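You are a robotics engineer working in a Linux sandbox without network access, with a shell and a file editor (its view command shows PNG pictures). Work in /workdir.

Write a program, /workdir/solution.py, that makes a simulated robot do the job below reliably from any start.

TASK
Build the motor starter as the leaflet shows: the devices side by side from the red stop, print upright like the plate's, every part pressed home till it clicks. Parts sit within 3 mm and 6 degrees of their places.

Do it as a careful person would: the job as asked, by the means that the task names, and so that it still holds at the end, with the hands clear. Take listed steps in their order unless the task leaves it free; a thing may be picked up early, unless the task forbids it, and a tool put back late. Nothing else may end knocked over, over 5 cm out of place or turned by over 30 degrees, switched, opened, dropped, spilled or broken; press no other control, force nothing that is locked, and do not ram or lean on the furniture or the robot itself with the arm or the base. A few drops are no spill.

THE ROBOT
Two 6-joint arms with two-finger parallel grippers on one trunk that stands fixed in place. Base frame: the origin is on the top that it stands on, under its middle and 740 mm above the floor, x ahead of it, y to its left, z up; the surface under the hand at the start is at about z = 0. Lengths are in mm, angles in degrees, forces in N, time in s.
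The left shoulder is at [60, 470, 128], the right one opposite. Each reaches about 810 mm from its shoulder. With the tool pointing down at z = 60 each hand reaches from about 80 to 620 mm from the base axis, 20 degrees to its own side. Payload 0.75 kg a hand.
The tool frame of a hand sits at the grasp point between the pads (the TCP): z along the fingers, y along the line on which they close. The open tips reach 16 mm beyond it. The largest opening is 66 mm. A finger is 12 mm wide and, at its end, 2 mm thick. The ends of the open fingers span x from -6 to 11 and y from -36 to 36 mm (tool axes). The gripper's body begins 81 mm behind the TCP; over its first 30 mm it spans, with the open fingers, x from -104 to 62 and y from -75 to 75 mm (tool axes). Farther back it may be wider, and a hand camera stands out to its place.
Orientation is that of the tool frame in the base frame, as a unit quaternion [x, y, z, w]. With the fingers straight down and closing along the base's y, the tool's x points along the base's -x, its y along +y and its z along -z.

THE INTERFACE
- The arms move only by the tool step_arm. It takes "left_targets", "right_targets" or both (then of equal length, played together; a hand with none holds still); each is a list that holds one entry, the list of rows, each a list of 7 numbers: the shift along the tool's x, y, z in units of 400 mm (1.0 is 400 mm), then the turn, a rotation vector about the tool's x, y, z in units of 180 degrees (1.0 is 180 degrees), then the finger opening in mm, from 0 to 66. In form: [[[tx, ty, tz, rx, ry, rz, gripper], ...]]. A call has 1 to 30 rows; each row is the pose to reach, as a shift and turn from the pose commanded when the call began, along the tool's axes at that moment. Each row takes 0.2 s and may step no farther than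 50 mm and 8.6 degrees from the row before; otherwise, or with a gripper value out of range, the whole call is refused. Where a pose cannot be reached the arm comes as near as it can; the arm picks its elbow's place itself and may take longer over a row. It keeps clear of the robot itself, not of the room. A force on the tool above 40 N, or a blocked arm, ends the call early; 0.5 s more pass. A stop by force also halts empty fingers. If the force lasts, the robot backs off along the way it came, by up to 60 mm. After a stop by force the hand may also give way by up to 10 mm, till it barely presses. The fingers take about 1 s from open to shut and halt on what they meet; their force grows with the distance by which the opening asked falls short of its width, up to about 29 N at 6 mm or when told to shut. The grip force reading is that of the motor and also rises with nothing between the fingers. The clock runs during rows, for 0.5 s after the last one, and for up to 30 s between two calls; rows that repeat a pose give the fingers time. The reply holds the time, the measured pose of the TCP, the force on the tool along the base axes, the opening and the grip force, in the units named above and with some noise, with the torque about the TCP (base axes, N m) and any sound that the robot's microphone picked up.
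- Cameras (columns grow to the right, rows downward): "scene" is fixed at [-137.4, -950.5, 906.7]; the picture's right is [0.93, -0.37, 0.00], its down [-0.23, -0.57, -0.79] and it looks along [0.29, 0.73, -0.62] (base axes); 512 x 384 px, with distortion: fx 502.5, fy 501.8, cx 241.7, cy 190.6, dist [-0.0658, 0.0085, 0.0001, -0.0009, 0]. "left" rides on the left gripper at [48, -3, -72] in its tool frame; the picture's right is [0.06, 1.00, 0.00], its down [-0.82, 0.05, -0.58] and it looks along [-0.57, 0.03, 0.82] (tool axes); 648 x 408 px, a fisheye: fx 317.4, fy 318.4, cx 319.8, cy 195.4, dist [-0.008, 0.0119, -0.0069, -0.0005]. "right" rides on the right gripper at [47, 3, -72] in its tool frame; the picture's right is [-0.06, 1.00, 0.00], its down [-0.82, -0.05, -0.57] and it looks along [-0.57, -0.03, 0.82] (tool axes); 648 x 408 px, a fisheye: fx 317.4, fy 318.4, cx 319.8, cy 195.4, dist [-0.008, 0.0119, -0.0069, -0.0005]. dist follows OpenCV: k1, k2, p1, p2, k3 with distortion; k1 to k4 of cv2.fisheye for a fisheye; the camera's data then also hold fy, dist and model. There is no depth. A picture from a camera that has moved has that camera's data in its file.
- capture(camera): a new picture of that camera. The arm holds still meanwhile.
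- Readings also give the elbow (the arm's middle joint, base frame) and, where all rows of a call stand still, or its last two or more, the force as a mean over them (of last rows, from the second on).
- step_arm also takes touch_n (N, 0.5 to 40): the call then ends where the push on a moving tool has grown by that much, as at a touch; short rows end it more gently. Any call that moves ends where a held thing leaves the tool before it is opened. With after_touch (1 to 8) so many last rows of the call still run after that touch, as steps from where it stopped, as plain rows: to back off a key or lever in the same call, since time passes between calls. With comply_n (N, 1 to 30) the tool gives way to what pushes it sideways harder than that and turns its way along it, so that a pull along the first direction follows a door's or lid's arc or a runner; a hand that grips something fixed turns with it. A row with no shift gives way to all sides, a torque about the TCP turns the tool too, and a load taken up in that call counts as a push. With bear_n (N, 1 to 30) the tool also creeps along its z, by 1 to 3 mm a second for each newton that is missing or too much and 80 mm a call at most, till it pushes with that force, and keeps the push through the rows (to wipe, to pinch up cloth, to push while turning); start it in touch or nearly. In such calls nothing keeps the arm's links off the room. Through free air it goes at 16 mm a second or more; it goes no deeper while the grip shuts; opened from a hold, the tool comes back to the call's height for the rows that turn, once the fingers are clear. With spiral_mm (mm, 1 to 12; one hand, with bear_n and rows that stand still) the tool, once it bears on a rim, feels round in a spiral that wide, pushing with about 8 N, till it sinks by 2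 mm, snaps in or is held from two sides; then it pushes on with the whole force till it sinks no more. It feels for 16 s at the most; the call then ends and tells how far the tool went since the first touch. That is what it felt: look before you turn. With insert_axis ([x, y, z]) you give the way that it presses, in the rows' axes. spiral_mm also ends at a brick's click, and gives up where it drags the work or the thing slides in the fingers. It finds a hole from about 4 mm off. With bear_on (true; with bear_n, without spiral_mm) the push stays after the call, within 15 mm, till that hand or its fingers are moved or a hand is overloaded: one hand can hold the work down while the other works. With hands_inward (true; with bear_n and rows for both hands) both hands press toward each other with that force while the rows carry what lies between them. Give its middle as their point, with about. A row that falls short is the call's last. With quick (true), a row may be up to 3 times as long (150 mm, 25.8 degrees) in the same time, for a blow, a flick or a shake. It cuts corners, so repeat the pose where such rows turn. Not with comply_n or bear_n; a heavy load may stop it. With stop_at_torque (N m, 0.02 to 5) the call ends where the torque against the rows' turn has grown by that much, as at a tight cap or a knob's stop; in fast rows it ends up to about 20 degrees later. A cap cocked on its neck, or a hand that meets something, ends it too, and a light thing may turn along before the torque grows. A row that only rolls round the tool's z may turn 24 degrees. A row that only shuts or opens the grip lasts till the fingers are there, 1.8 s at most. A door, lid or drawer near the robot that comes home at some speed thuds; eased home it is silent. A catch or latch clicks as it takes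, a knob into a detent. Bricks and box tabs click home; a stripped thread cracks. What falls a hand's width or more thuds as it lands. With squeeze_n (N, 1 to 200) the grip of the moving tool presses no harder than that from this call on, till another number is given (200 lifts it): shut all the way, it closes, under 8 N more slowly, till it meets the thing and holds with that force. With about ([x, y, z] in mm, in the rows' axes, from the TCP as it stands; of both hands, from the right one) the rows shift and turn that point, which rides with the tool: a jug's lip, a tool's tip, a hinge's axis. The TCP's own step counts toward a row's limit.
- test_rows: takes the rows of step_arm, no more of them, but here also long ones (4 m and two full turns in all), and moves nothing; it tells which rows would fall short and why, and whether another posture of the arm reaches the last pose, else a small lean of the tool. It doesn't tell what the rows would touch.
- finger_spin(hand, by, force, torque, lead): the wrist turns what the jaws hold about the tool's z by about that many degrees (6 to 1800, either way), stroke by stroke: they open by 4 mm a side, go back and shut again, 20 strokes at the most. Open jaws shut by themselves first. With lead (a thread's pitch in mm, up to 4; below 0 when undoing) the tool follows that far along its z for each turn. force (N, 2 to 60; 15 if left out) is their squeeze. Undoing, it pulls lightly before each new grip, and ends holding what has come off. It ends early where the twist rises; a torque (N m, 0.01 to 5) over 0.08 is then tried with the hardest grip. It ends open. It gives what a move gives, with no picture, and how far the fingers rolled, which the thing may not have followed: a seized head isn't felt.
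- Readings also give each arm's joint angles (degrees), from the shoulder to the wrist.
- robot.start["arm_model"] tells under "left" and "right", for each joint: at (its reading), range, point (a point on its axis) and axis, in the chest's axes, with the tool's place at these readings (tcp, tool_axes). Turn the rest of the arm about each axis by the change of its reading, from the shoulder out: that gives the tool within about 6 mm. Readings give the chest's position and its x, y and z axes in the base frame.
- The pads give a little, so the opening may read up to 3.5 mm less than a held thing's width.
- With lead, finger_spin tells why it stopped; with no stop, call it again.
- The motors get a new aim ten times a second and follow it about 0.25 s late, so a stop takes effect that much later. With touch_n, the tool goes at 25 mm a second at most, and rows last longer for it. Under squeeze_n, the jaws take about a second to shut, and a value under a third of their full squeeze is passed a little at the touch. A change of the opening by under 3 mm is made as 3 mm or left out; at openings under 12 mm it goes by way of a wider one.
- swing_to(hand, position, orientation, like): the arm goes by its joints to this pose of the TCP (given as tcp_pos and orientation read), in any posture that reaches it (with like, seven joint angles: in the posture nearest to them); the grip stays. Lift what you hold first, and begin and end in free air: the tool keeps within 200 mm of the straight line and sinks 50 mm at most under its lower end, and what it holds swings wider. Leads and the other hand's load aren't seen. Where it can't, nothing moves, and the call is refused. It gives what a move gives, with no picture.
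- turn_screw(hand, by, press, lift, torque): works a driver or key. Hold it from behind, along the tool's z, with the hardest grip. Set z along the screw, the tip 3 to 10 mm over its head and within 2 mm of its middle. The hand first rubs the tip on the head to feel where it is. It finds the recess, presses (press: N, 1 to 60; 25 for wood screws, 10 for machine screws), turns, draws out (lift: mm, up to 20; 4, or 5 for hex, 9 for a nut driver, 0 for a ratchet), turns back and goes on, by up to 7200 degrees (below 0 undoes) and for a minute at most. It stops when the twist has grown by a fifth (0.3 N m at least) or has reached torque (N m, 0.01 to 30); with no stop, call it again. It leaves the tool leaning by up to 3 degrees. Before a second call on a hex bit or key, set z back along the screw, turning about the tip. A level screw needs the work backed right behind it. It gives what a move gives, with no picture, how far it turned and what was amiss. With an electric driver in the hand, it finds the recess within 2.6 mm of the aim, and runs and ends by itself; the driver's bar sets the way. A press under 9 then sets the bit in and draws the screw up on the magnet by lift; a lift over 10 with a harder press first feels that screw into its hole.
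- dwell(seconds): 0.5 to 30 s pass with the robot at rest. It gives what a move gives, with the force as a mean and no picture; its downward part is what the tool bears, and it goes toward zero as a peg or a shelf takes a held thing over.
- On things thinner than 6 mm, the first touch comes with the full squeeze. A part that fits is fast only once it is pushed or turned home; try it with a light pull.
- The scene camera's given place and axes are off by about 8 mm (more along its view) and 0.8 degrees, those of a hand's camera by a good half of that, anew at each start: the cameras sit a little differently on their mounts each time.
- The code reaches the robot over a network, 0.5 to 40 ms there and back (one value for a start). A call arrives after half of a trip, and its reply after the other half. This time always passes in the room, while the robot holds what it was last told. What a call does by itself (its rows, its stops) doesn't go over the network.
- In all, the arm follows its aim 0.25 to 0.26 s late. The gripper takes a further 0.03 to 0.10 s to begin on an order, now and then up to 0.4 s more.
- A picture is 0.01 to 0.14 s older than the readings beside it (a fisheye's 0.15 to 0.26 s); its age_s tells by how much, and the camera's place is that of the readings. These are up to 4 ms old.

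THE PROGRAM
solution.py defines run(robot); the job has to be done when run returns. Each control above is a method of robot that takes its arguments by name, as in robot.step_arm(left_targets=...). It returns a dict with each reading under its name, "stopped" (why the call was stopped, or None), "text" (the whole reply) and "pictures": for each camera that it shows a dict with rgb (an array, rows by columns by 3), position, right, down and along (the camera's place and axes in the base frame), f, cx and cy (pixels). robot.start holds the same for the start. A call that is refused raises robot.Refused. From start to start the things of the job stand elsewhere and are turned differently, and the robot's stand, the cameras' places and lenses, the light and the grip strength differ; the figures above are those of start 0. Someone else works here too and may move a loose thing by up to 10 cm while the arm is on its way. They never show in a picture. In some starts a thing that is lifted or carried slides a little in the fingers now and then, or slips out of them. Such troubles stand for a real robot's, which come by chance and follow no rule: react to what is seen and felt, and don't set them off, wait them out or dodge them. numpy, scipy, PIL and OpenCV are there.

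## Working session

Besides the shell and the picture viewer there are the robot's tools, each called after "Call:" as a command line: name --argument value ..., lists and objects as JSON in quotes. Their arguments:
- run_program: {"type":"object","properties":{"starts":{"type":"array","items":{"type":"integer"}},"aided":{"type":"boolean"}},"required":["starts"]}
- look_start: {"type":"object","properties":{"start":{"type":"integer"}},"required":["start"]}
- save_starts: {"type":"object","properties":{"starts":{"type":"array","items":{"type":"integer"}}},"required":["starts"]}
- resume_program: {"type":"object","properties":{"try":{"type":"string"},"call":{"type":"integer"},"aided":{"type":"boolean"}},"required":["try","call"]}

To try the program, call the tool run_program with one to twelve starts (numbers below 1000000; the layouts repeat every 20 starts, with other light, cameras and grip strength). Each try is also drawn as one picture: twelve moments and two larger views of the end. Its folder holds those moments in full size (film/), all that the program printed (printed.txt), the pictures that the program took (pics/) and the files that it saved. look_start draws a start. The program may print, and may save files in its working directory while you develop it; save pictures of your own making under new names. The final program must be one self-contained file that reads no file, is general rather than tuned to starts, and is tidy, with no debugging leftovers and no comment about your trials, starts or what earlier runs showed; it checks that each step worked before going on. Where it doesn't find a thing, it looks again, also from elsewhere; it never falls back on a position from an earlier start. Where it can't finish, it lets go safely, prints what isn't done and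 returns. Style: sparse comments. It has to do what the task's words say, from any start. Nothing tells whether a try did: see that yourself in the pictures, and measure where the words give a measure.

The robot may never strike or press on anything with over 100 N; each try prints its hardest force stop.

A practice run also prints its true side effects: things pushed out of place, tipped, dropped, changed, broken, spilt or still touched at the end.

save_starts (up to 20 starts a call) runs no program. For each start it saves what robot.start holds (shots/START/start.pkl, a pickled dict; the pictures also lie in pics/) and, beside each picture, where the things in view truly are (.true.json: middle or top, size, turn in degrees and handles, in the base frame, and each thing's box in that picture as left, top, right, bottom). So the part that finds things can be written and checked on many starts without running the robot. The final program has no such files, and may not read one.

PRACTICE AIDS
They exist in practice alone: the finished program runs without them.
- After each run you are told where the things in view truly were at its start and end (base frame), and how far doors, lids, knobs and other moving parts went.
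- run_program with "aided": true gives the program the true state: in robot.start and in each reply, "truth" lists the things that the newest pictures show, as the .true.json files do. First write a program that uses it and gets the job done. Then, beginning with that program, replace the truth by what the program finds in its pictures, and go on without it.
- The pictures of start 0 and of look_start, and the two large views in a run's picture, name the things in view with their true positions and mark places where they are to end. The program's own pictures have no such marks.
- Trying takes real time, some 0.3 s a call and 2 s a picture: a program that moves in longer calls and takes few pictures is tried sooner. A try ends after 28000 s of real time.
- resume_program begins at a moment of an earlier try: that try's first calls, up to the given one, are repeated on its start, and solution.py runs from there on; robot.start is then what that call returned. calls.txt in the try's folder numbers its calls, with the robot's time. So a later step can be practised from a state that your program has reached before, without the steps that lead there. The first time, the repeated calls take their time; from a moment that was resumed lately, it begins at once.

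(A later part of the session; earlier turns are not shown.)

Call:
run_program --starts '[0]' --aided true

```text
start 0: the program ran to its end; ended at 27 s after 32 calls; force stops 0; side effects: none; picture: runs/002_start0/film.png
truly, at the start (base frame, mm): circuit breaker middle [240.0, 358.0, 44.0], turned -87.0 degrees; fuse holder middle [240.0, 283.0, 43.0], turned -94.0 degrees; rail contactor middle [240.0, 212.0, 42.0], turned -88.0 degrees; blue timer middle [370.0, 369.0, 42.0], turned -92.0 degrees; relay socket middle [370.0, 307.0, 27.0], turned -85.0 degrees; grey terminal middle [237.0, -243.0, 31.0], turned -93.0 degrees; grey terminal middle [232.0, -295.0, 31.0], turned -100.0 degrees; grey terminal middle [226.0, -346.0, 31.0], turned -94.0 degrees; blue terminal middle [221.0, -400.0, 31.0], turned -98.0 degrees; earth terminal middle [322.0, -252.0, 31.0], turned -91.0 degrees; end stop middle [316.0, -307.0, 27.0], turned -93.0 degrees; fuse carrier middle [310.0, -366.0, 19.0], turned -92.0 degrees; auxiliary block middle [370.0, 225.0, 20.0], turned -86.0 degrees; orange relay middle [401.0, -291.0, 25.0], turned -92.0 degrees; yellow marker middle [392.0, -375.0, 19.0], turned -92.0 degrees; mounting plate middle [270.0, -25.0, 24.0], turned -90.0 degrees
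truly, at the end (base frame, mm): circuit breaker middle [240.0, 358.0, 44.0], turned -87.0 degrees; fuse holder middle [240.0, 283.0, 43.0], turned -94.0 degrees; rail contactor middle [240.0, 212.0, 42.0], turned -88.0 degrees; blue timer middle [370.0, 369.0, 42.0], turned -92.0 degrees; relay socket middle [370.0, 307.0, 27.0], turned -85.0 degrees; grey terminal middle [237.0, -243.0, 31.0], turned -93.0 degrees; grey terminal middle [232.0, -295.0, 31.0], turned -100.0 degrees; grey terminal middle [226.0, -346.0, 31.0], turned -94.0 degrees; blue terminal middle [221.0, -400.0, 31.0], turned -98.0 degrees; earth terminal middle [322.0, -252.0, 31.0], turned -91.0 degrees; end stop middle [316.0, -307.0, 27.0], turned -93.0 degrees; fuse carrier middle [310.0, -366.0, 19.0], turned -92.0 degrees; auxiliary block middle [370.0, 225.0, 20.0], turned -86.0 degrees; orange relay middle [401.0, -291.0, 25.0], turned -92.0 degrees; yellow marker middle [392.0, -375.0, 19.0], turned -92.0 degrees; terminal kit board middle [309.0, -331.0, 4.0], turned -96.0 degrees
98.5, 290.1, 201.2]
left_orientation: [-0.001, 0.966, -0.002, -0.259]
left_force: [-6.9, 2.5, -1.8]
left_mean force: [-5.71, 2.31, -2.67]
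left_ft_torque: [0.04, -0.09, 0.08]
left_finger_gap: 65.9
left_gripper_force: 0.2
left_joint angles: [27.9, 5.2, 0.0, 93.8, 14.5, 107.4, 29.0]
left_elbow: [137.2, 430.0, 421.0]
right_tcp_pos: [344.9, -389.1, 97.7]
right_orientation: [-0.001, 0.966, 0.011, -0.259]
right_force: [-5.1, -0.4, -0.7]
right_mean force: [-5.32, -0.39, -0.34]
right_ft_torque: [0.04, -0.1, -0.08]
right_finger_gap: 65.9
right_gripper_force: 0.0
right_joint angles: [11.3, 13.0, 0.0, 104.1, 6.8, 92.3, 9.7]
right_elbow: [183.1, -445.0, 407.0]
left joints allow a turn about the tool's z of: [200.0, -140.0]
chest position: [-0.0, -0.0, 128.0]
chest axes: [[1.0, 0.0, 0.0], [0.0, 1.0, 0.0], [0.0, 0.0, 1.0]]
t: 25.4
left_tcp_pos: [245.3, 289.7, 121.7]
left_orientation: [-0.003, 0.966, -0.003, -0.258]
left_force: [4.5, -2.0, -0.5]
left_mean force: [5.6, -3.05, 0.03]
left_ft_torque: [0.03, 0.0, 0.1]
left_finger_gap: 65.9
left_gripper_force: 0.0
left_joint angles: [32.1, 1.4, 0.0, 114.7, 15.8, 89.7, 28.8]
left_elbow: [117.0, 433.8, 425.9]
right_tcp_pos: [345.1, -389.1, 97.7]
right_orientation: [-0.001, 0.966, 0.011, -0.259]
right_force: [-4.5, 0.2, -0.4]
right_mean force: [-4.68, -0.25, 0.3]
right_ft_torque: [0.02, -0.05, -0.08]
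right_finger_gap: 65.9
right_gripper_force: 0.1
right_joint angles: [11.3, 13.0, 0.0, 104.0, 6.7, 92.3, 9.6]
right_elbow: [183.1, -445.0, 407.0]
left joints allow a turn about the tool's z of: [200.0, -140.0]
chest position: [-0.0, -0.0, 128.0]
chest axes: [[1.0, 0.0, 0.0], [0.0, 1.0, 0.0], [0.0, 0.0, 1.0]]
t: 27.1
left_tcp_pos: [369.6, 288.0, 122.7]
left_orientation: [0.001, 0.965, -0.003, -0.262]
left_force: [-7.4, 2.2, 0.0]
left_mean force: [-6.19, 2.27, -1.16]
left_ft_torque: [-0.06, -0.06, 0.11]
left_finger_gap: 65.9
left_gripper_force: 0.1
left_joint angles: [23.8, 21.0, 0.0, 86.8, 12.3, 100.1, 22.8]
left_elbow: [209.2, 404.0, 386.8]
right_tcp_pos: [345.1, -389.1, 97.8]
right_orientation: [-0.001, 0.966, 0.011, -0.259]
right_force: [-4.6, 0.0, -0.2]
right_mean force: [-4.28, -0.23, -0.22]
right_ft_torque: [0.0, -0.07, -0.05]
right_finger_gap: 65.9
right_gripper_force: 0.0
right_joint angles: [11.3, 13.0, 0.0, 104.0, 6.7, 92.3, 9.6]
right_elbow: [183.1, -445.0, 407.0]
left joints allow a turn about the tool's z of: [190.0, -150.0]
chest position: [-0.0, -0.0, 128.0]
chest axes: [[1.0, 0.0, 0.0], [0.0, 1.0, 0.0], [0.0, 0.0, 1.0]]
```

```bash
cd /workdir; ls -R runs | head -120; head -c 7000 runs/002_start0/printed.txt; cat runs/002_start0/calls.txt
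```

```text
runs:
002_start0

runs/002_start0:
calls.txt
film
film.png
log.pkl
pics
printed.txt
solution.py

runs/002_start0/film:
00_0s.png
01_6s.png
02_6s.png
03_11s.png
04_11s.png
05_11s.png
06_11s.png
07_17s.png
08_17s.png
09_22s.png
10_22s.png
11_27s.png

runs/002_start0/pics:
000_left.json
000_left.png
000_right.json
000_right.png
000_scene.json
000_scene.png
003_right.json
003_right.png
005_right.json
005_right.png
008_right.json
008_right.png
010_right.json
010_right.png
012_right.json
012_right.png
015_right.json
015_right.png
016_scene.json
016_scene.png
018_right.json
018_right.png
020_right.json
020_right.png
023_right.json
023_right.png
025_right.json
025_right.png
027_right.json
027_right.png
030_right.json
030_right.png
032_left.json
032_left.png
034_left.json
034_left.png
036_left.json
036_left.png
[{'name': 'circuit breaker', 'centre': [240.0, 358.0, 44.0], 'size': [52.0, 80.0, 73.0], 'yaw': -87.0, 'tilt': 0, 'foot_top_z': [8.0, 81.0]}, {'name': 'fuse holder', 'centre': [240.0, 283.0, 43.0], 'size': [18.0, 80.0, 70.0], 'yaw': -94.0, 'tilt': 0, 'foot_top_z': [8.0, 78.0]}, {'name': 'rail contactor', 'centre': [240.0, 212.0, 42.0], 'size': [45.0, 80.0, 68.0], 'yaw': -88.0, 'tilt': 0, 'foot_top_z': [8.0, 77.0]}, {'name': 'blue timer', 'centre': [370.0, 369.0, 42.0], 'size': [18.0, 80.0, 67.0], 'yaw': -92.0, 'tilt': 0, 'foot_top_z': [8.0, 75.0]}, {'name': 'relay socket', 'centre': [370.0, 307.0, 27.0], 'size': [28.0, 58.0, 38.0], 'yaw': -85.0, 'tilt': 0, 'foot_top_z': [8.0, 46.0]}, {'name': 'grey terminal', 'centre': [237.0, -243.0, 31.0], 'size': [12.0, 50.0, 46.0], 'yaw': -93.0, 'tilt': 0, 'foot_top_z': [8.0, 55.0]}, {'name': 'grey terminal', 'centre': [232.0, -295.0, 31.0], 'size': [12.0, 50.0, 46.0], 'yaw': -100.0, 'tilt': 0, 'foot_top_z': [8.0, 55.0]},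 {'name': 'grey terminal', 'centre': [226.0, -346.0, 31.0], 'size': [12.0, 50.0, 46.0], 'yaw': -94.0, 'tilt': 0, 'foot_top_z': [8.0, 55.0]}, {'name': 'blue terminal', 'centre': [221.0, -400.0, 31.0], 'size': [12.0, 50.0, 46.0], 'yaw': -98.0, 'tilt': 0, 'foot_top_z': [8.0, 55.0]}, {'name': 'earth terminal', 'centre': [322.0, -252.0, 31.0], 'size': [12.0, 50.0, 46.0], 'yaw': -91.0, 'tilt': 0, 'foot_top_z': [8.0, 55.0]}, {'name': 'end stop', 'centre': [316.0, -307.0, 27.0], 'size': [14.0, 46.0, 38.0], 'yaw': -93.0, 'tilt': 0, 'foot_top_z': [8.0, 46.0]}, {'name': 'fuse carrier', 'centre': [310.0, -366.0, 19.0], 'size': [12.0, 30.0, 22.0], 'yaw': -92.0, 'tilt': 0, 'foot_top_z': [8.0, 30.0]}, {'name': 'auxiliary block', 'centre': [370.0, 225.0, 20.0], 'size': [30.0, 36.0, 24.0], 'yaw': -86.0, 'tilt': 0, 'foot_top_z': [8.0, 32.0]}, {'name': 'orange relay', 'centre': [401.0, -291.0, 25.0], 'size': [21.0, 28.0, 34.0], 'yaw': -92.0, 'tilt': 0, 'foot_top_z': [8.0, 42.0]}, {'name': 'yellow marker', 'centre': [392.0, -375.0, 19.0], 'size': [8.0, 28.0, 22.0], 'yaw': -92.0, 'tilt': 0, 'foot_top_z': [8.0, 30.0]}, {'name': 'mounting plate', 'centre': [270.0, -25.0, 24.0], 'size': [300.0, 136.0, 48.0], 'yaw': -90.0, 'tilt': 0, 'foot_top_z': [0.0, 48.0]}]
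t: 1.1
left_tcp_pos: [252.5, 296.1, 260.4]
left_orientation: [0.0, 1.0, 0.001, -0.001]
left_force: [1.8, -4.4, 3.2]
left_ft_torque: [0.04, 0.03, 0.06]
left_finger_gap: 65.9
left_gripper_force: 0.1
left_joint angles: [42.0, -18.5, 0.0, 103.0, 0.1, 95.6, 42.0]
left_elbow: [31.2, 496.1, 431.0]
right_tcp_pos: [349.4, -36.7, 214.0]
right_orientation: [-0.005, 1.0, -0.01, -0.007]
right_force: [-4.5, -6.3, -3.0]
right_ft_torque: [0.09, -0.02, 0.0]
right_finger_gap: 65.9
right_gripper_force: 0.1
right_joint angles: [56.2, 41.4, 0.0, 29.0, 0.1, 110.9, 55.8]
right_elbow: [194.8, -268.1, 314.1]
left joints allow a turn about the tool's z of: [210.0, -130.0]
chest position: [-0.0, -0.0, 128.0]
chest axes: [[1.0, 0.0, 0.0], [0.0, 1.0, 0.0], [0.0, 0.0, 1.0]]
t: 2.9
left_tcp_pos: [252.1, 297.5, 259.7]
left_orientation: [0.001, 1.0, 0.0, 0.0]
left_force: [3.2, -3.9, 3.3]
left_mean force: [3.03, -4.17, 3.42]
left_ft_torque: [0.07, -0.02, 0.05]
left_finger_gap: 65.9
left_gripper_force: 0.0
left_joint angles: [41.9, -18.8, 0.0, 103.4, 0.1, 95.5, 41.7]
left_elbow: [29.8, 496.9, 431.0]
right_tcp_pos: [401.9, -24.5, 241.7]
right_orientation: [0.001, 0.978, -0.008, 0.209]
right_force: [4.8, 7.1, 1.6]
right_mean force: [5.65, 8.75, 2.42]
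right_ft_torque: [-0.03, 0.12, 0.02]
right_finger_gap: 65.9
right_gripper_force: 0.1
right_joint angles: [59.9, 39.6, 0.0, 30.3, -21.4, 97.8, 54.7]
right_elbow: [179.1, -265.0, 320.9]
right joints allow a turn about the tool's z of: [120.0, -230.0]
chest position: [-0.0, -0.0, 128.0]
chest axes: [[1.0, 0.0, 0.0], [0.0, 1.0, 0.0], [0.0, 0.0, 1.0]]
dict_keys(['stopped', 'text', 't', 'left_tcp_pos', 'left_orientation', 'left_force', 'left_mean force', 'left_ft_torque', 'left_finger_gap', 'left_gripper_force', 'left_joint angles', 'left_elbow', 'right_tcp_pos', 'right_orientation', 'right_force', 'right_mean force', 'right_ft_torque', 'right_finger_gap', 'right_gripper_force', 'right_joint angles', 'right_elbow', "right joints allow a turn about the tool's z of", 'chest position', 'chest axes', 'truth', 'pictures']) dict_keys([])
t: 4.4
left_tcp_pos: [252.0, 297.6, 259.6]
left_orientation: [0.001, 1.0, 0.0, -0.001]
left_force: [2.8, -3.4, 2.6]
left_mean force: [2.94, -3.69, 2.88]
left_ft_torque: [0.05, -0.04, 0.07]
left_finger_gap: 65.9
left_gripper_force: 0.0
left_joint angles: [41.9, -18.8, 0.0, 103.4, 0.1, 95.5, 41.7]
left_elbow: [29.8, 496.9, 431.0]
right_tcp_pos: [440.3, -96.3, 242.4]
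right_orientation: [0.002, 0.968, -0.003, 0.251]
right_force: [6.6, 8.4, 3.2]
right_mean force: [5.88, 8.59, 2.87]
right_ft_torque: [0.02, 0.09, -0.05]
right_finger_gap: 65.9
right_gripper_force: 0.1
right_joint angles: [53.0, 23.0, 0.0, 60.1, -23.5, 79.6, 53.9]
right_elbow: [163.9, -333.0, 381.0]
right joints allow a turn about the tool's z of: [120.0, -220.0]
chest position: [-0.0, -0.0, 128.0]
chest axes: [[1.0, 0.0, 0.0], [0.0, 1.0, 0.0], [0.0, 0.0, 1.0]]
dict_keys(['stopped', 'text', 't', 'left_tcp_pos', 'left_orientation', 'left_force', 'left_mean force', 'left_ft_torque', 'left_finger_gap', 'left_gripper_force', 'left_joint angles', 'left_elbow', 'right_tcp_pos', 'right_orientation', 'right_force', 'right_mean force', 'right_ft_torque', 'right_finger_gap', 'right_gripper_force', 'right_joint angles', 'right_elbow', "right joints allow a turn about the tool's z of", 'chest position', 'chest axes', 'truth', 'pictures']) dict_keys([])
t: 5.7
left_tcp_pos: [251.9, 297.7, 259.5]
left_orientation: [0.001, 1.0, 0.0, -0.001]
left_force: [2.1, -4.3, 3.1]
left_ft_torque: [0.08, 0.01, 0.06]
left_finger_gap: 65.9
left_gripper_force: 0.1
left_joint angles: [41.8, -18.8, 0.0, 103.5, 0.1, 95.4, 41.7]
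left_elbow: [29.8, 496.9, 431.0]
right_tcp_pos: [439.7, -22.9, 252.3]
right_orientation: [0.003, 0.966, 0.002, 0.257]
right_force: [-2.0, -4.5, 0.1]
right_ft_torque: [0.14, -0.02, 0.01]
right_finger_gap: 65.9
right_gripper_force: 0.0
right_joint angles: [57.9, 47.4, 0.0, 15.0, -25.1, 99.5, 50.0]
right_elbow: [198.9, -248.9, 287.0]
right hand out of reach, approached as far as the arm can: row 3 (row 3: the arm is stretched; short by 34.0 mm and 0.0 degrees)
right joints allow a turn about the tool's z of: [120.0, -220.0]
chest position: [-0.0, -0.0, 128.0]
chest axes: [[1.0, 0.0, 0.0], [0.0, 1.0, 0.0], [0.0, 0.0, 1.0]]
dict_keys(['stopped', 'text', 't', 'left_tcp_pos', 'left_orientation', 'left_force', 'left_ft_torque', 'left_finger_gap', 'left_gripper_force', 'left_joint angles', 'left_elbow', 'right_tcp_pos', 'right_orientation', 'right_force', 'right_ft_torque', 'right_finger_gap', 'right_gripper_force', 'right_joint angles', 'right_elbow', 'right hand out of reach, approached as far as the arm can', "right joints allow a turn about the tool's z of", 'chest position', 'chest axes', 'truth', 'picture1 1.1 s step_arm
2 2.9 s step_arm
3 2.9 s capture
4 4.4 s step_arm
5 4.4 s capture
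6 5.7 s step_arm
7 5.7 s capture
8 7.9 s step_arm
9 7.9 s capture
10 9.7 s step_arm
11 9.7 s capture
12 11.0 s step_arm
13 11.0 s capture
14 11.0 s capture
15 13.3 s step_arm
16 13.3 s capture
17 15.0 s step_arm
18 15.0 s capture
19 16.8 s step_arm
20 16.8 s capture
21 18.9 s step_arm
22 18.9 s capture
23 20.4 s step_arm
24 20.4 s capture
25 22.1 s step_arm
26 22.1 s capture
27 23.9 s step_arm
28 23.9 s capture
29 25.4 s step_arm
30 25.4 s capture
31 27.1 s step_arm
32 27.1 s capture
```

View /workdir/runs/002_start0/film.png

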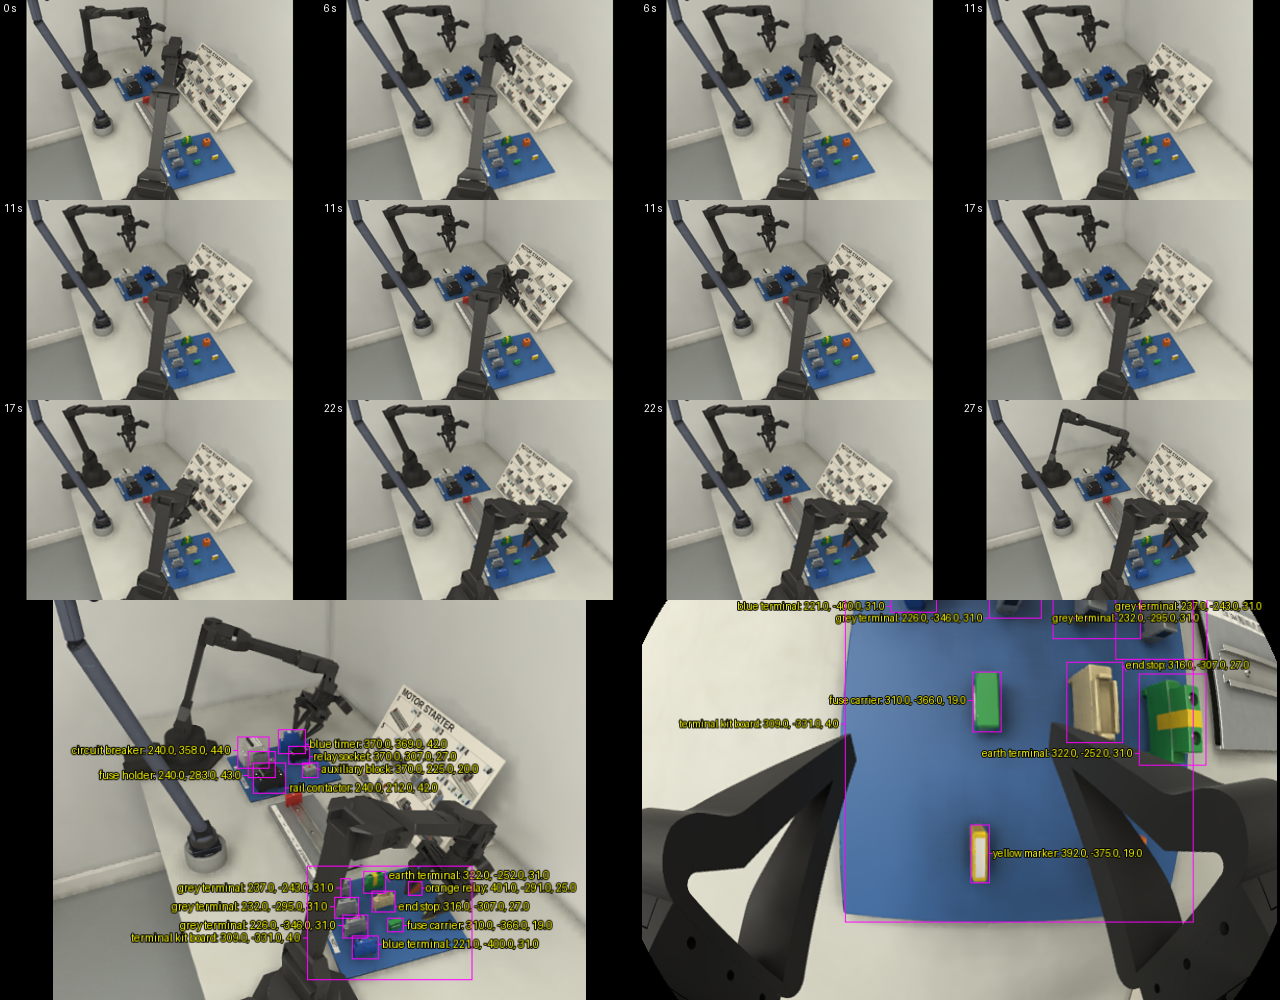

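```bash
cd /workdir; python3 -c "
import cv2,numpy as np,glob
fs=sorted(glob.glob('runs/002_start0/pics/*t.png'))[2:]
ims=[cv2.imread(f)[::-1,::-1] for f in fs]
print(fs)
cv2.imwrite('tmp/a.png',np.vstack([np.hstack(ims[r*3:r*3+3]) for r in range(2)]))
cv2.imwrite('tmp/b.png',np.vstack([np.hstack(ims[6+r*3:6+r*3+3]) for r in range(3)]))
"
```

```text
['runs/002_start0/pics/003_right.png', 'runs/002_start0/pics/005_right.png', 'runs/002_start0/pics/008_right.png', 'runs/002_start0/pics/010_right.png', 'runs/002_start0/pics/012_right.png', 'runs/002_start0/pics/015_right.png', 'runs/002_start0/pics/018_right.png', 'runs/002_start0/pics/020_right.png', 'runs/002_start0/pics/023_right.png', 'runs/002_start0/pics/025_right.png', 'runs/002_start0/pics/027_right.png', 'runs/002_start0/pics/030_right.png', 'runs/002_start0/pics/032_left.png', 'runs/002_start0/pics/034_left.png', 'runs/002_start0/pics/036_left.png']
```

View /workdir/tmp/a.png

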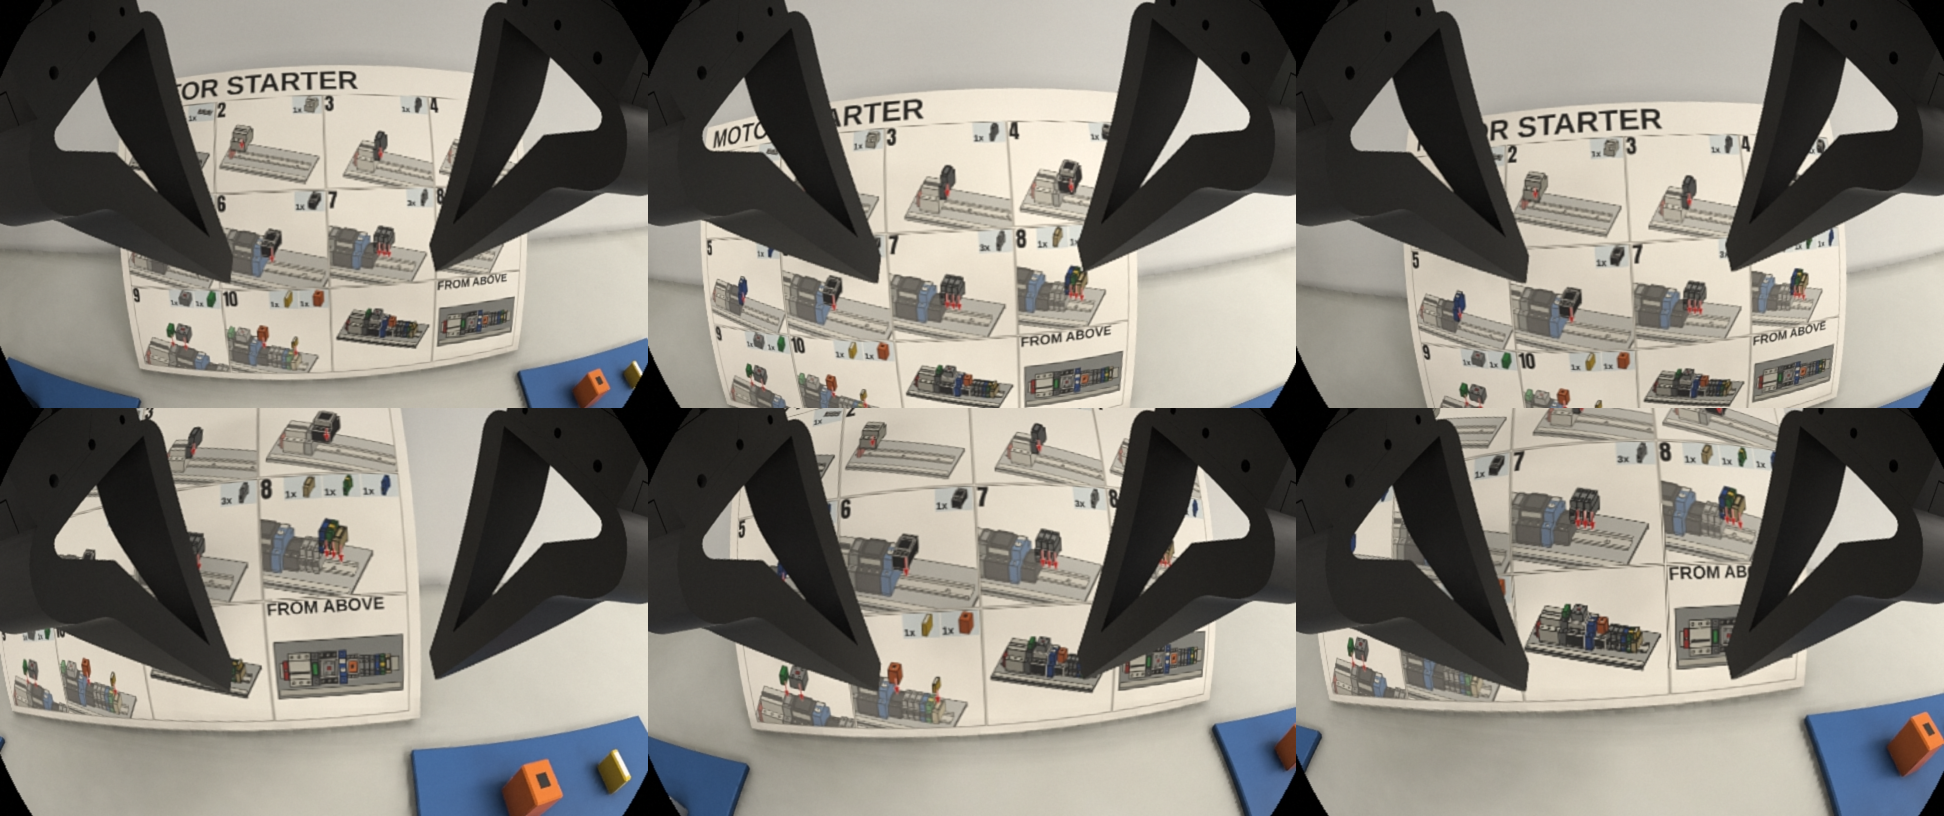

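View /workdir/tmp/b.png

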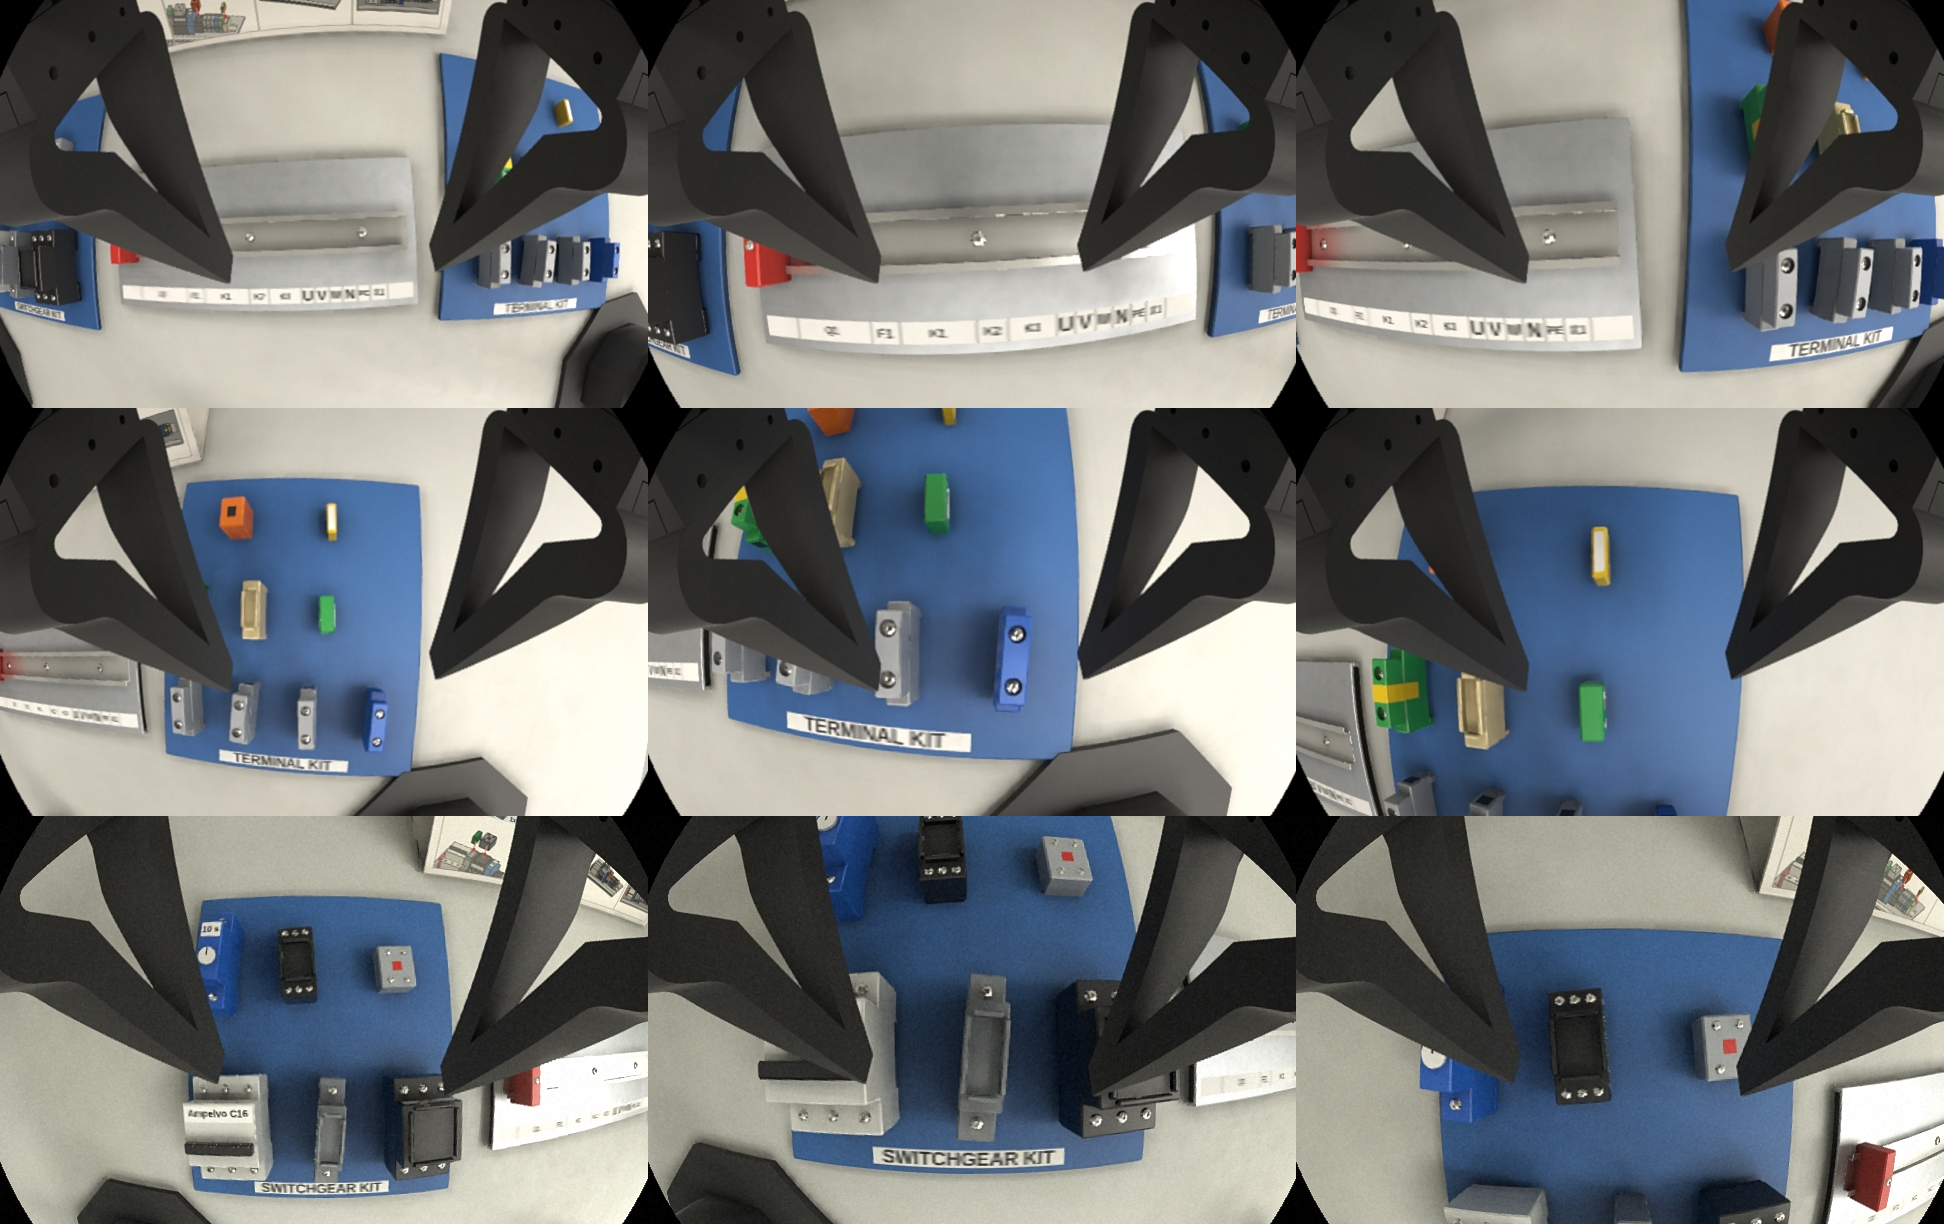

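```bash
cd /workdir; python3 -c "
import cv2,numpy as np,glob
a=cv2.imread('runs/002_start0/pics/010_right.png')[::-1,::-1]
b=cv2.imread('runs/002_start0/pics/015_right.png')[::-1,::-1]
c=cv2.imread('runs/002_start0/pics/012_right.png')[::-1,::-1]
z=lambda i:cv2.resize(i,None,fx=4,fy=4,interpolation=cv2.INTER_CUBIC)
cv2.imwrite('tmp/a.png',np.hstack([z(a[50:320,250:420]),z(b[30:300,210:380]),z(c[60:330,100:330])]))
"
```

```text
(no output)
```

View /workdir/tmp/a.png

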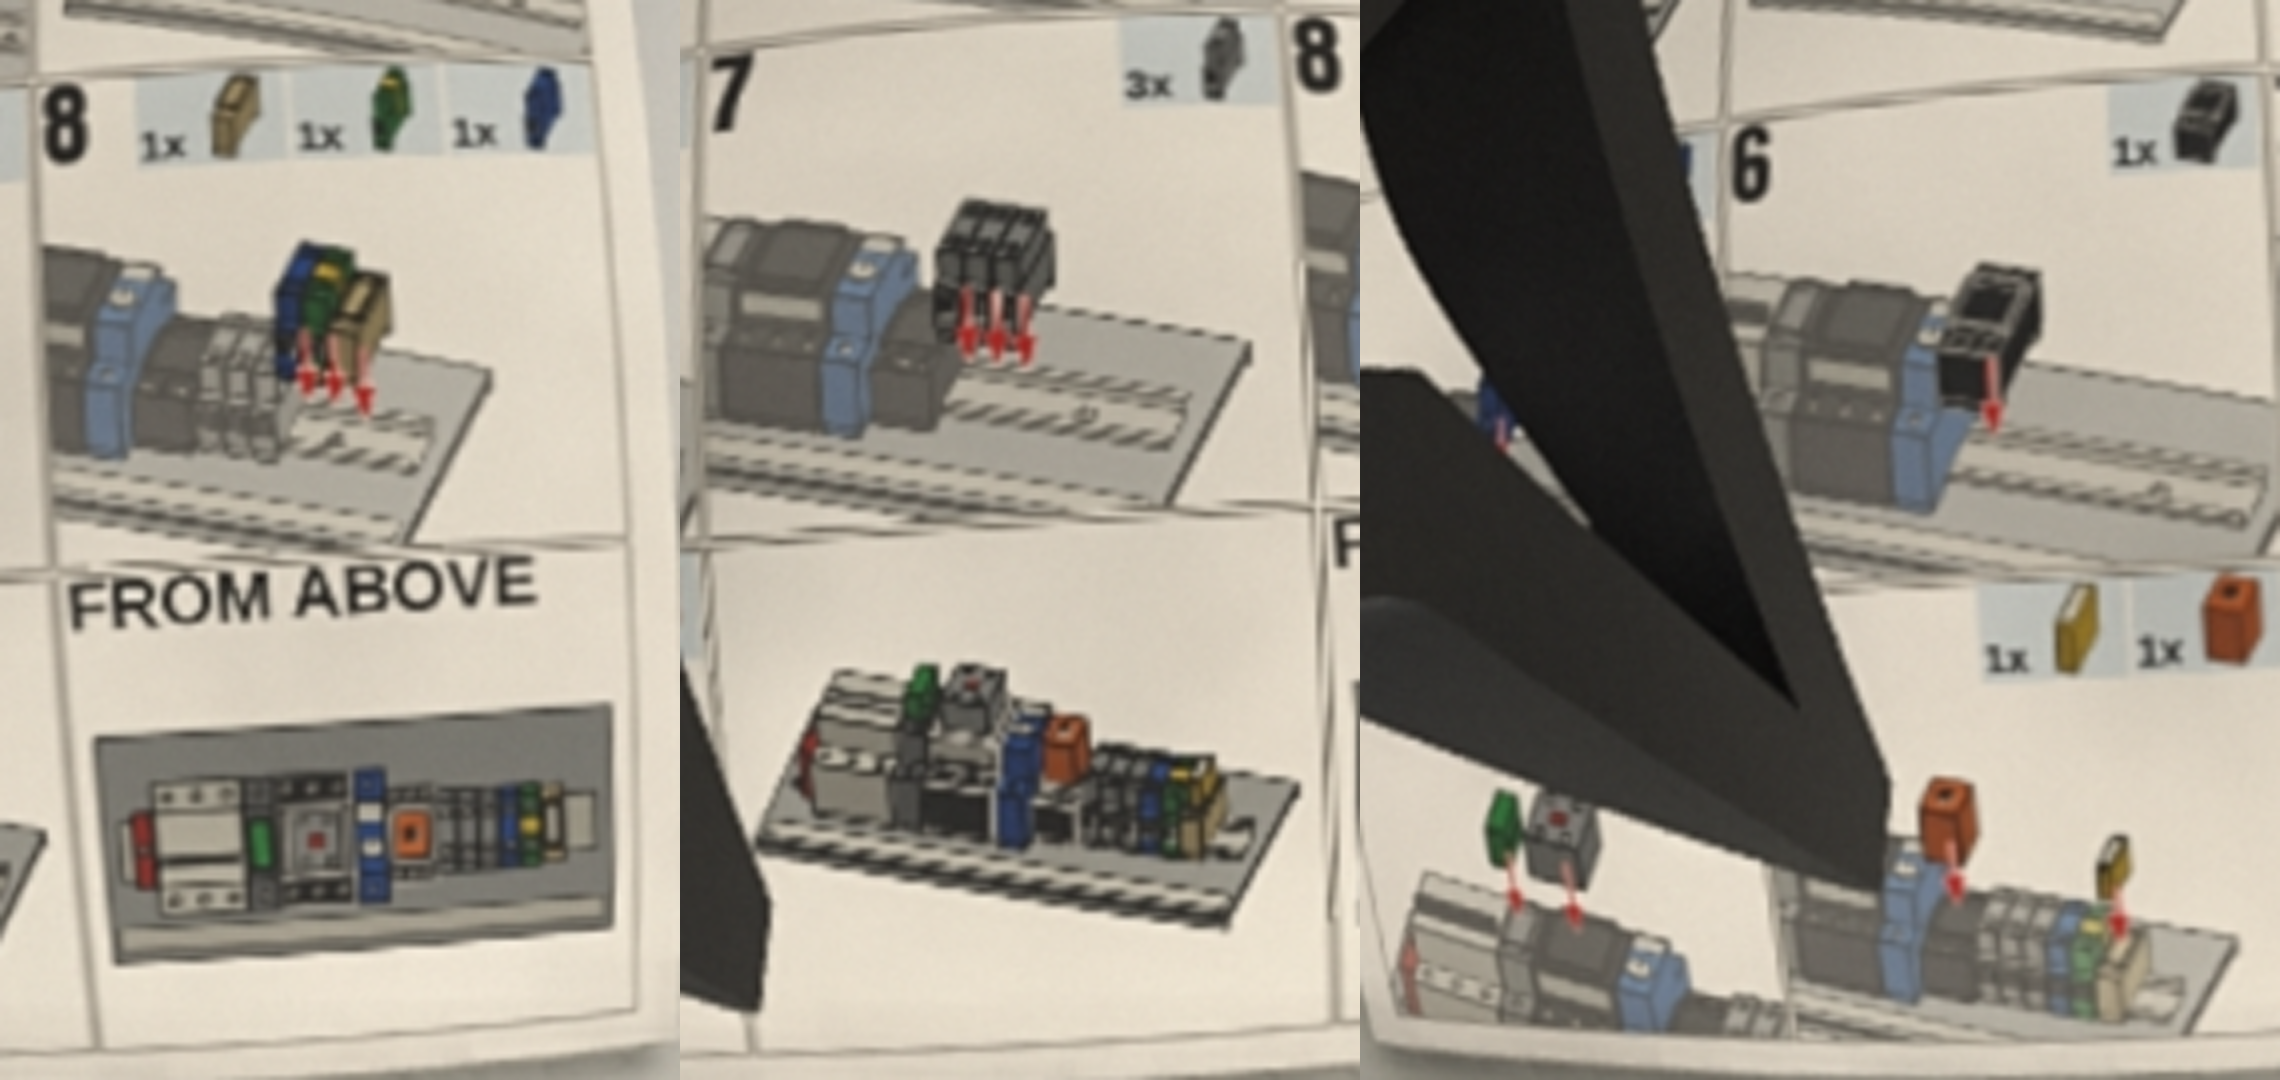

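```bash
cd /workdir; python3 -c "
import cv2,numpy as np,glob
for s in ['left','right']:
    ims=[cv2.resize(cv2.imread(f'shots/{i}/pics/000_{s}.png'),None,fx=0.75,fy=0.75,interpolation=cv2.INTER_AREA) for i in range(20)]
    cv2.imwrite(f'tmp/{s}.png',np.vstack([np.hstack(ims[r*4:r*4+4]) for r in range(5)]))
import json
for i in range(20):
  for s in ['left','right']:
    d=json.load(open(f'shots/{i}/pics/000_{s}.json'))
    g=cv2.imread(f'shots/{i}/pics/000_{s}.png',0).astype(float)
    n=np.median(np.abs(g-cv2.GaussianBlur(g,(0,0),1.5))[g>100])
    print(i,s,d['f'],d['fy'],d['cx'],d['cy'],d['dist'],d['age_s'],round(n,2),np.percentile(g,[10,50,90]))
"
```

```text
0 left 317.4 318.4 319.8 195.4 [-0.008, 0.0119, -0.0069, -0.0005] 0.218 1.92 [ 36. 138. 216.]
0 right 317.4 318.4 319.8 195.4 [-0.008, 0.0119, -0.0069, -0.0005] 0.179 0.94 [ 31. 117. 210.]
1 left 317.4 318.4 319.8 195.4 [-0.008, 0.0119, -0.0069, -0.0005] 0.242 1.76 [ 30. 118. 176.]
1 right 317.4 318.4 319.8 195.4 [-0.008, 0.0119, -0.0069, -0.0005] 0.195 1.23 [ 23.  88. 161.]
2 left 317.4 318.4 319.8 195.4 [-0.008, 0.0119, -0.0069, -0.0005] 0.239 0.6 [ 31. 121. 168.]
2 right 317.4 318.4 319.8 195.4 [-0.008, 0.0119, -0.0069, -0.0005] 0.214 1.84 [ 25.  97. 171.]
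3 left 317.4 318.4 319.8 195.4 [-0.008, 0.0119, -0.0069, -0.0005] 0.203 1.03 [ 32. 130. 183.]
3 right 317.4 318.4 319.8 195.4 [-0.008, 0.0119, -0.0069, -0.0005] 0.217 0.85 [ 27.  90. 178.]
4 left 317.4 318.4 319.8 195.4 [-0.008, 0.0119, -0.0069, -0.0005] 0.204 0.73 [ 27. 120. 155.]
4 right 317.4 318.4 319.8 195.4 [-0.008, 0.0119, -0.0069, -0.0005] 0.155 1.24 [ 23.  83. 161.]
5 left 317.4 318.4 319.8 195.4 [-0.008, 0.0119, -0.0069, -0.0005] 0.217 0.48 [ 29. 140. 166.]
5 right 317.4 318.4 319.8 195.4 [-0.008, 0.0119, -0.0069, -0.0005] 0.16 1.6 [ 22.  98. 153.]
6 left 317.4 318.4 319.8 195.4 [-0.008, 0.0119, -0.0069, -0.0005] 0.205 0.66 [ 29. 113. 186.]
6 right 317.4 318.4 319.8 195.4 [-0.008, 0.0119, -0.0069, -0.0005] 0.172 1.09 [ 29. 100. 189.]
7 left 317.4 318.4 319.8 195.4 [-0.008, 0.0119, -0.0069, -0.0005] 0.238 1.01 [ 31. 136. 190.]
7 right 317.4 318.4 319.8 195.4 [-0.008, 0.0119, -0.0069, -0.0005] 0.196 0.95 [ 29. 100. 191.]
8 left 317.4 318.4 319.8 195.4 [-0.008, 0.0119, -0.0069, -0.0005] 0.226 1.27 [ 29. 132. 177.]
8 right 317.4 318.4 319.8 195.4 [-0.008, 0.0119, -0.0069, -0.0005] 0.203 0.89 [ 28. 104. 180.]
9 left 317.4 318.4 319.8 195.4 [-0.008, 0.0119, -0.0069, -0.0005] 0.23 0.95 [ 36. 142. 182.]
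9 right 317.4 318.4 319.8 195.4 [-0.008, 0.0119, -0.0069, -0.0005] 0.201 0.92 [ 26.  98. 179.]
10 left 317.4 318.4 319.8 195.4 [-0.008, 0.0119, -0.0069, -0.0005] 0.179 1.05 [ 24. 100. 162.]
10 right 317.4 318.4 319.8 195.4 [-0.008, 0.0119, -0.0069, -0.0005] 0.225 1.4 [ 24.  97. 165.]
11 left 317.4 318.4 319.8 195.4 [-0.008, 0.0119, -0.0069, -0.0005] 0.172 1.91 [ 33. 121. 198.]
11 right 317.4 318.4 319.8 195.4 [-0.008, 0.0119, -0.0069, -0.0005] 0.249 0.92 [ 39. 120. 231.]
12 left 317.4 318.4 319.8 195.4 [-0.008, 0.0119, -0.0069, -0.0005] 0.238 0.52 [ 24. 111. 147.]
12 right 317.4 318.4 319.8 195.4 [-0.008, 0.0119, -0.0069, -0.0005] 0.223 0.72 [ 27. 105. 179.]
13 left 317.4 318.4 319.8 195.4 [-0.008, 0.0119, -0.0069, -0.0005] 0.24 0.78 [ 26. 122. 167.]
13 right 317.4 318.4 319.8 195.4 [-0.008, 0.0119, -0.0069, -0.0005] 0.192 1.23 [ 27.  93. 177.]
14 left 317.4 318.4 319.8 195.4 [-0.008, 0.0119, -0.0069, -0.0005] 0.182 1.52 [ 26. 106. 166.]
14 right 317.4 318.4 319.8 195.4 [-0.008, 0.0119, -0.0069, -0.0005] 0.161 1.23 [ 24. 111. 165.]
15 left 317.4 318.4 319.8 195.4 [-0.008, 0.0119, -0.0069, -0.0005] 0.2 0.98 [ 23. 106. 156.]
15 right 317.4 318.4 319.8 195.4 [-0.008, 0.0119, -0.0069, -0.0005] 0.21 1.25 [ 26. 101. 180.]
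16 left 317.4 318.4 319.8 195.4 [-0.008, 0.0119, -0.0069, -0.0005] 0.168 1.43 [ 20.  97. 141.]
16 right 317.4 318.4 319.8 195.4 [-0.008, 0.0119, -0.0069, -0.0005] 0.245 1.26 [ 22. 100. 157.]
17 left 317.4 318.4 319.8 195.4 [-0.008, 0.0119, -0.0069, -0.0005] 0.231 0.81 [ 24. 116. 154.]
17 right 317.4 318.4 319.8 195.4 [-0.008, 0.0119, -0.0069, -0.0005] 0.162 1.14 [ 28. 123. 183.]
18 left 317.4 318.4 319.8 195.4 [-0.008, 0.0119, -0.0069, -0.0005] 0.238 1.23 [ 33. 127. 195.]
18 right 317.4 318.4 319.8 195.4 [-0.008, 0.0119, -0.0069, -0.0005] 0.186 1.32 [ 36. 127. 220.]
19 left 317.4 318.4 319.8 195.4 [-0.008, 0.0119, -0.0069, -0.0005] 0.237 1.44 [ 25. 123. 150.]
19 right 317.4 318.4 319.8 195.4 [-0.008, 0.0119, -0.0069, -0.0005] 0.228 0.85 [ 24.  96. 164.]
```

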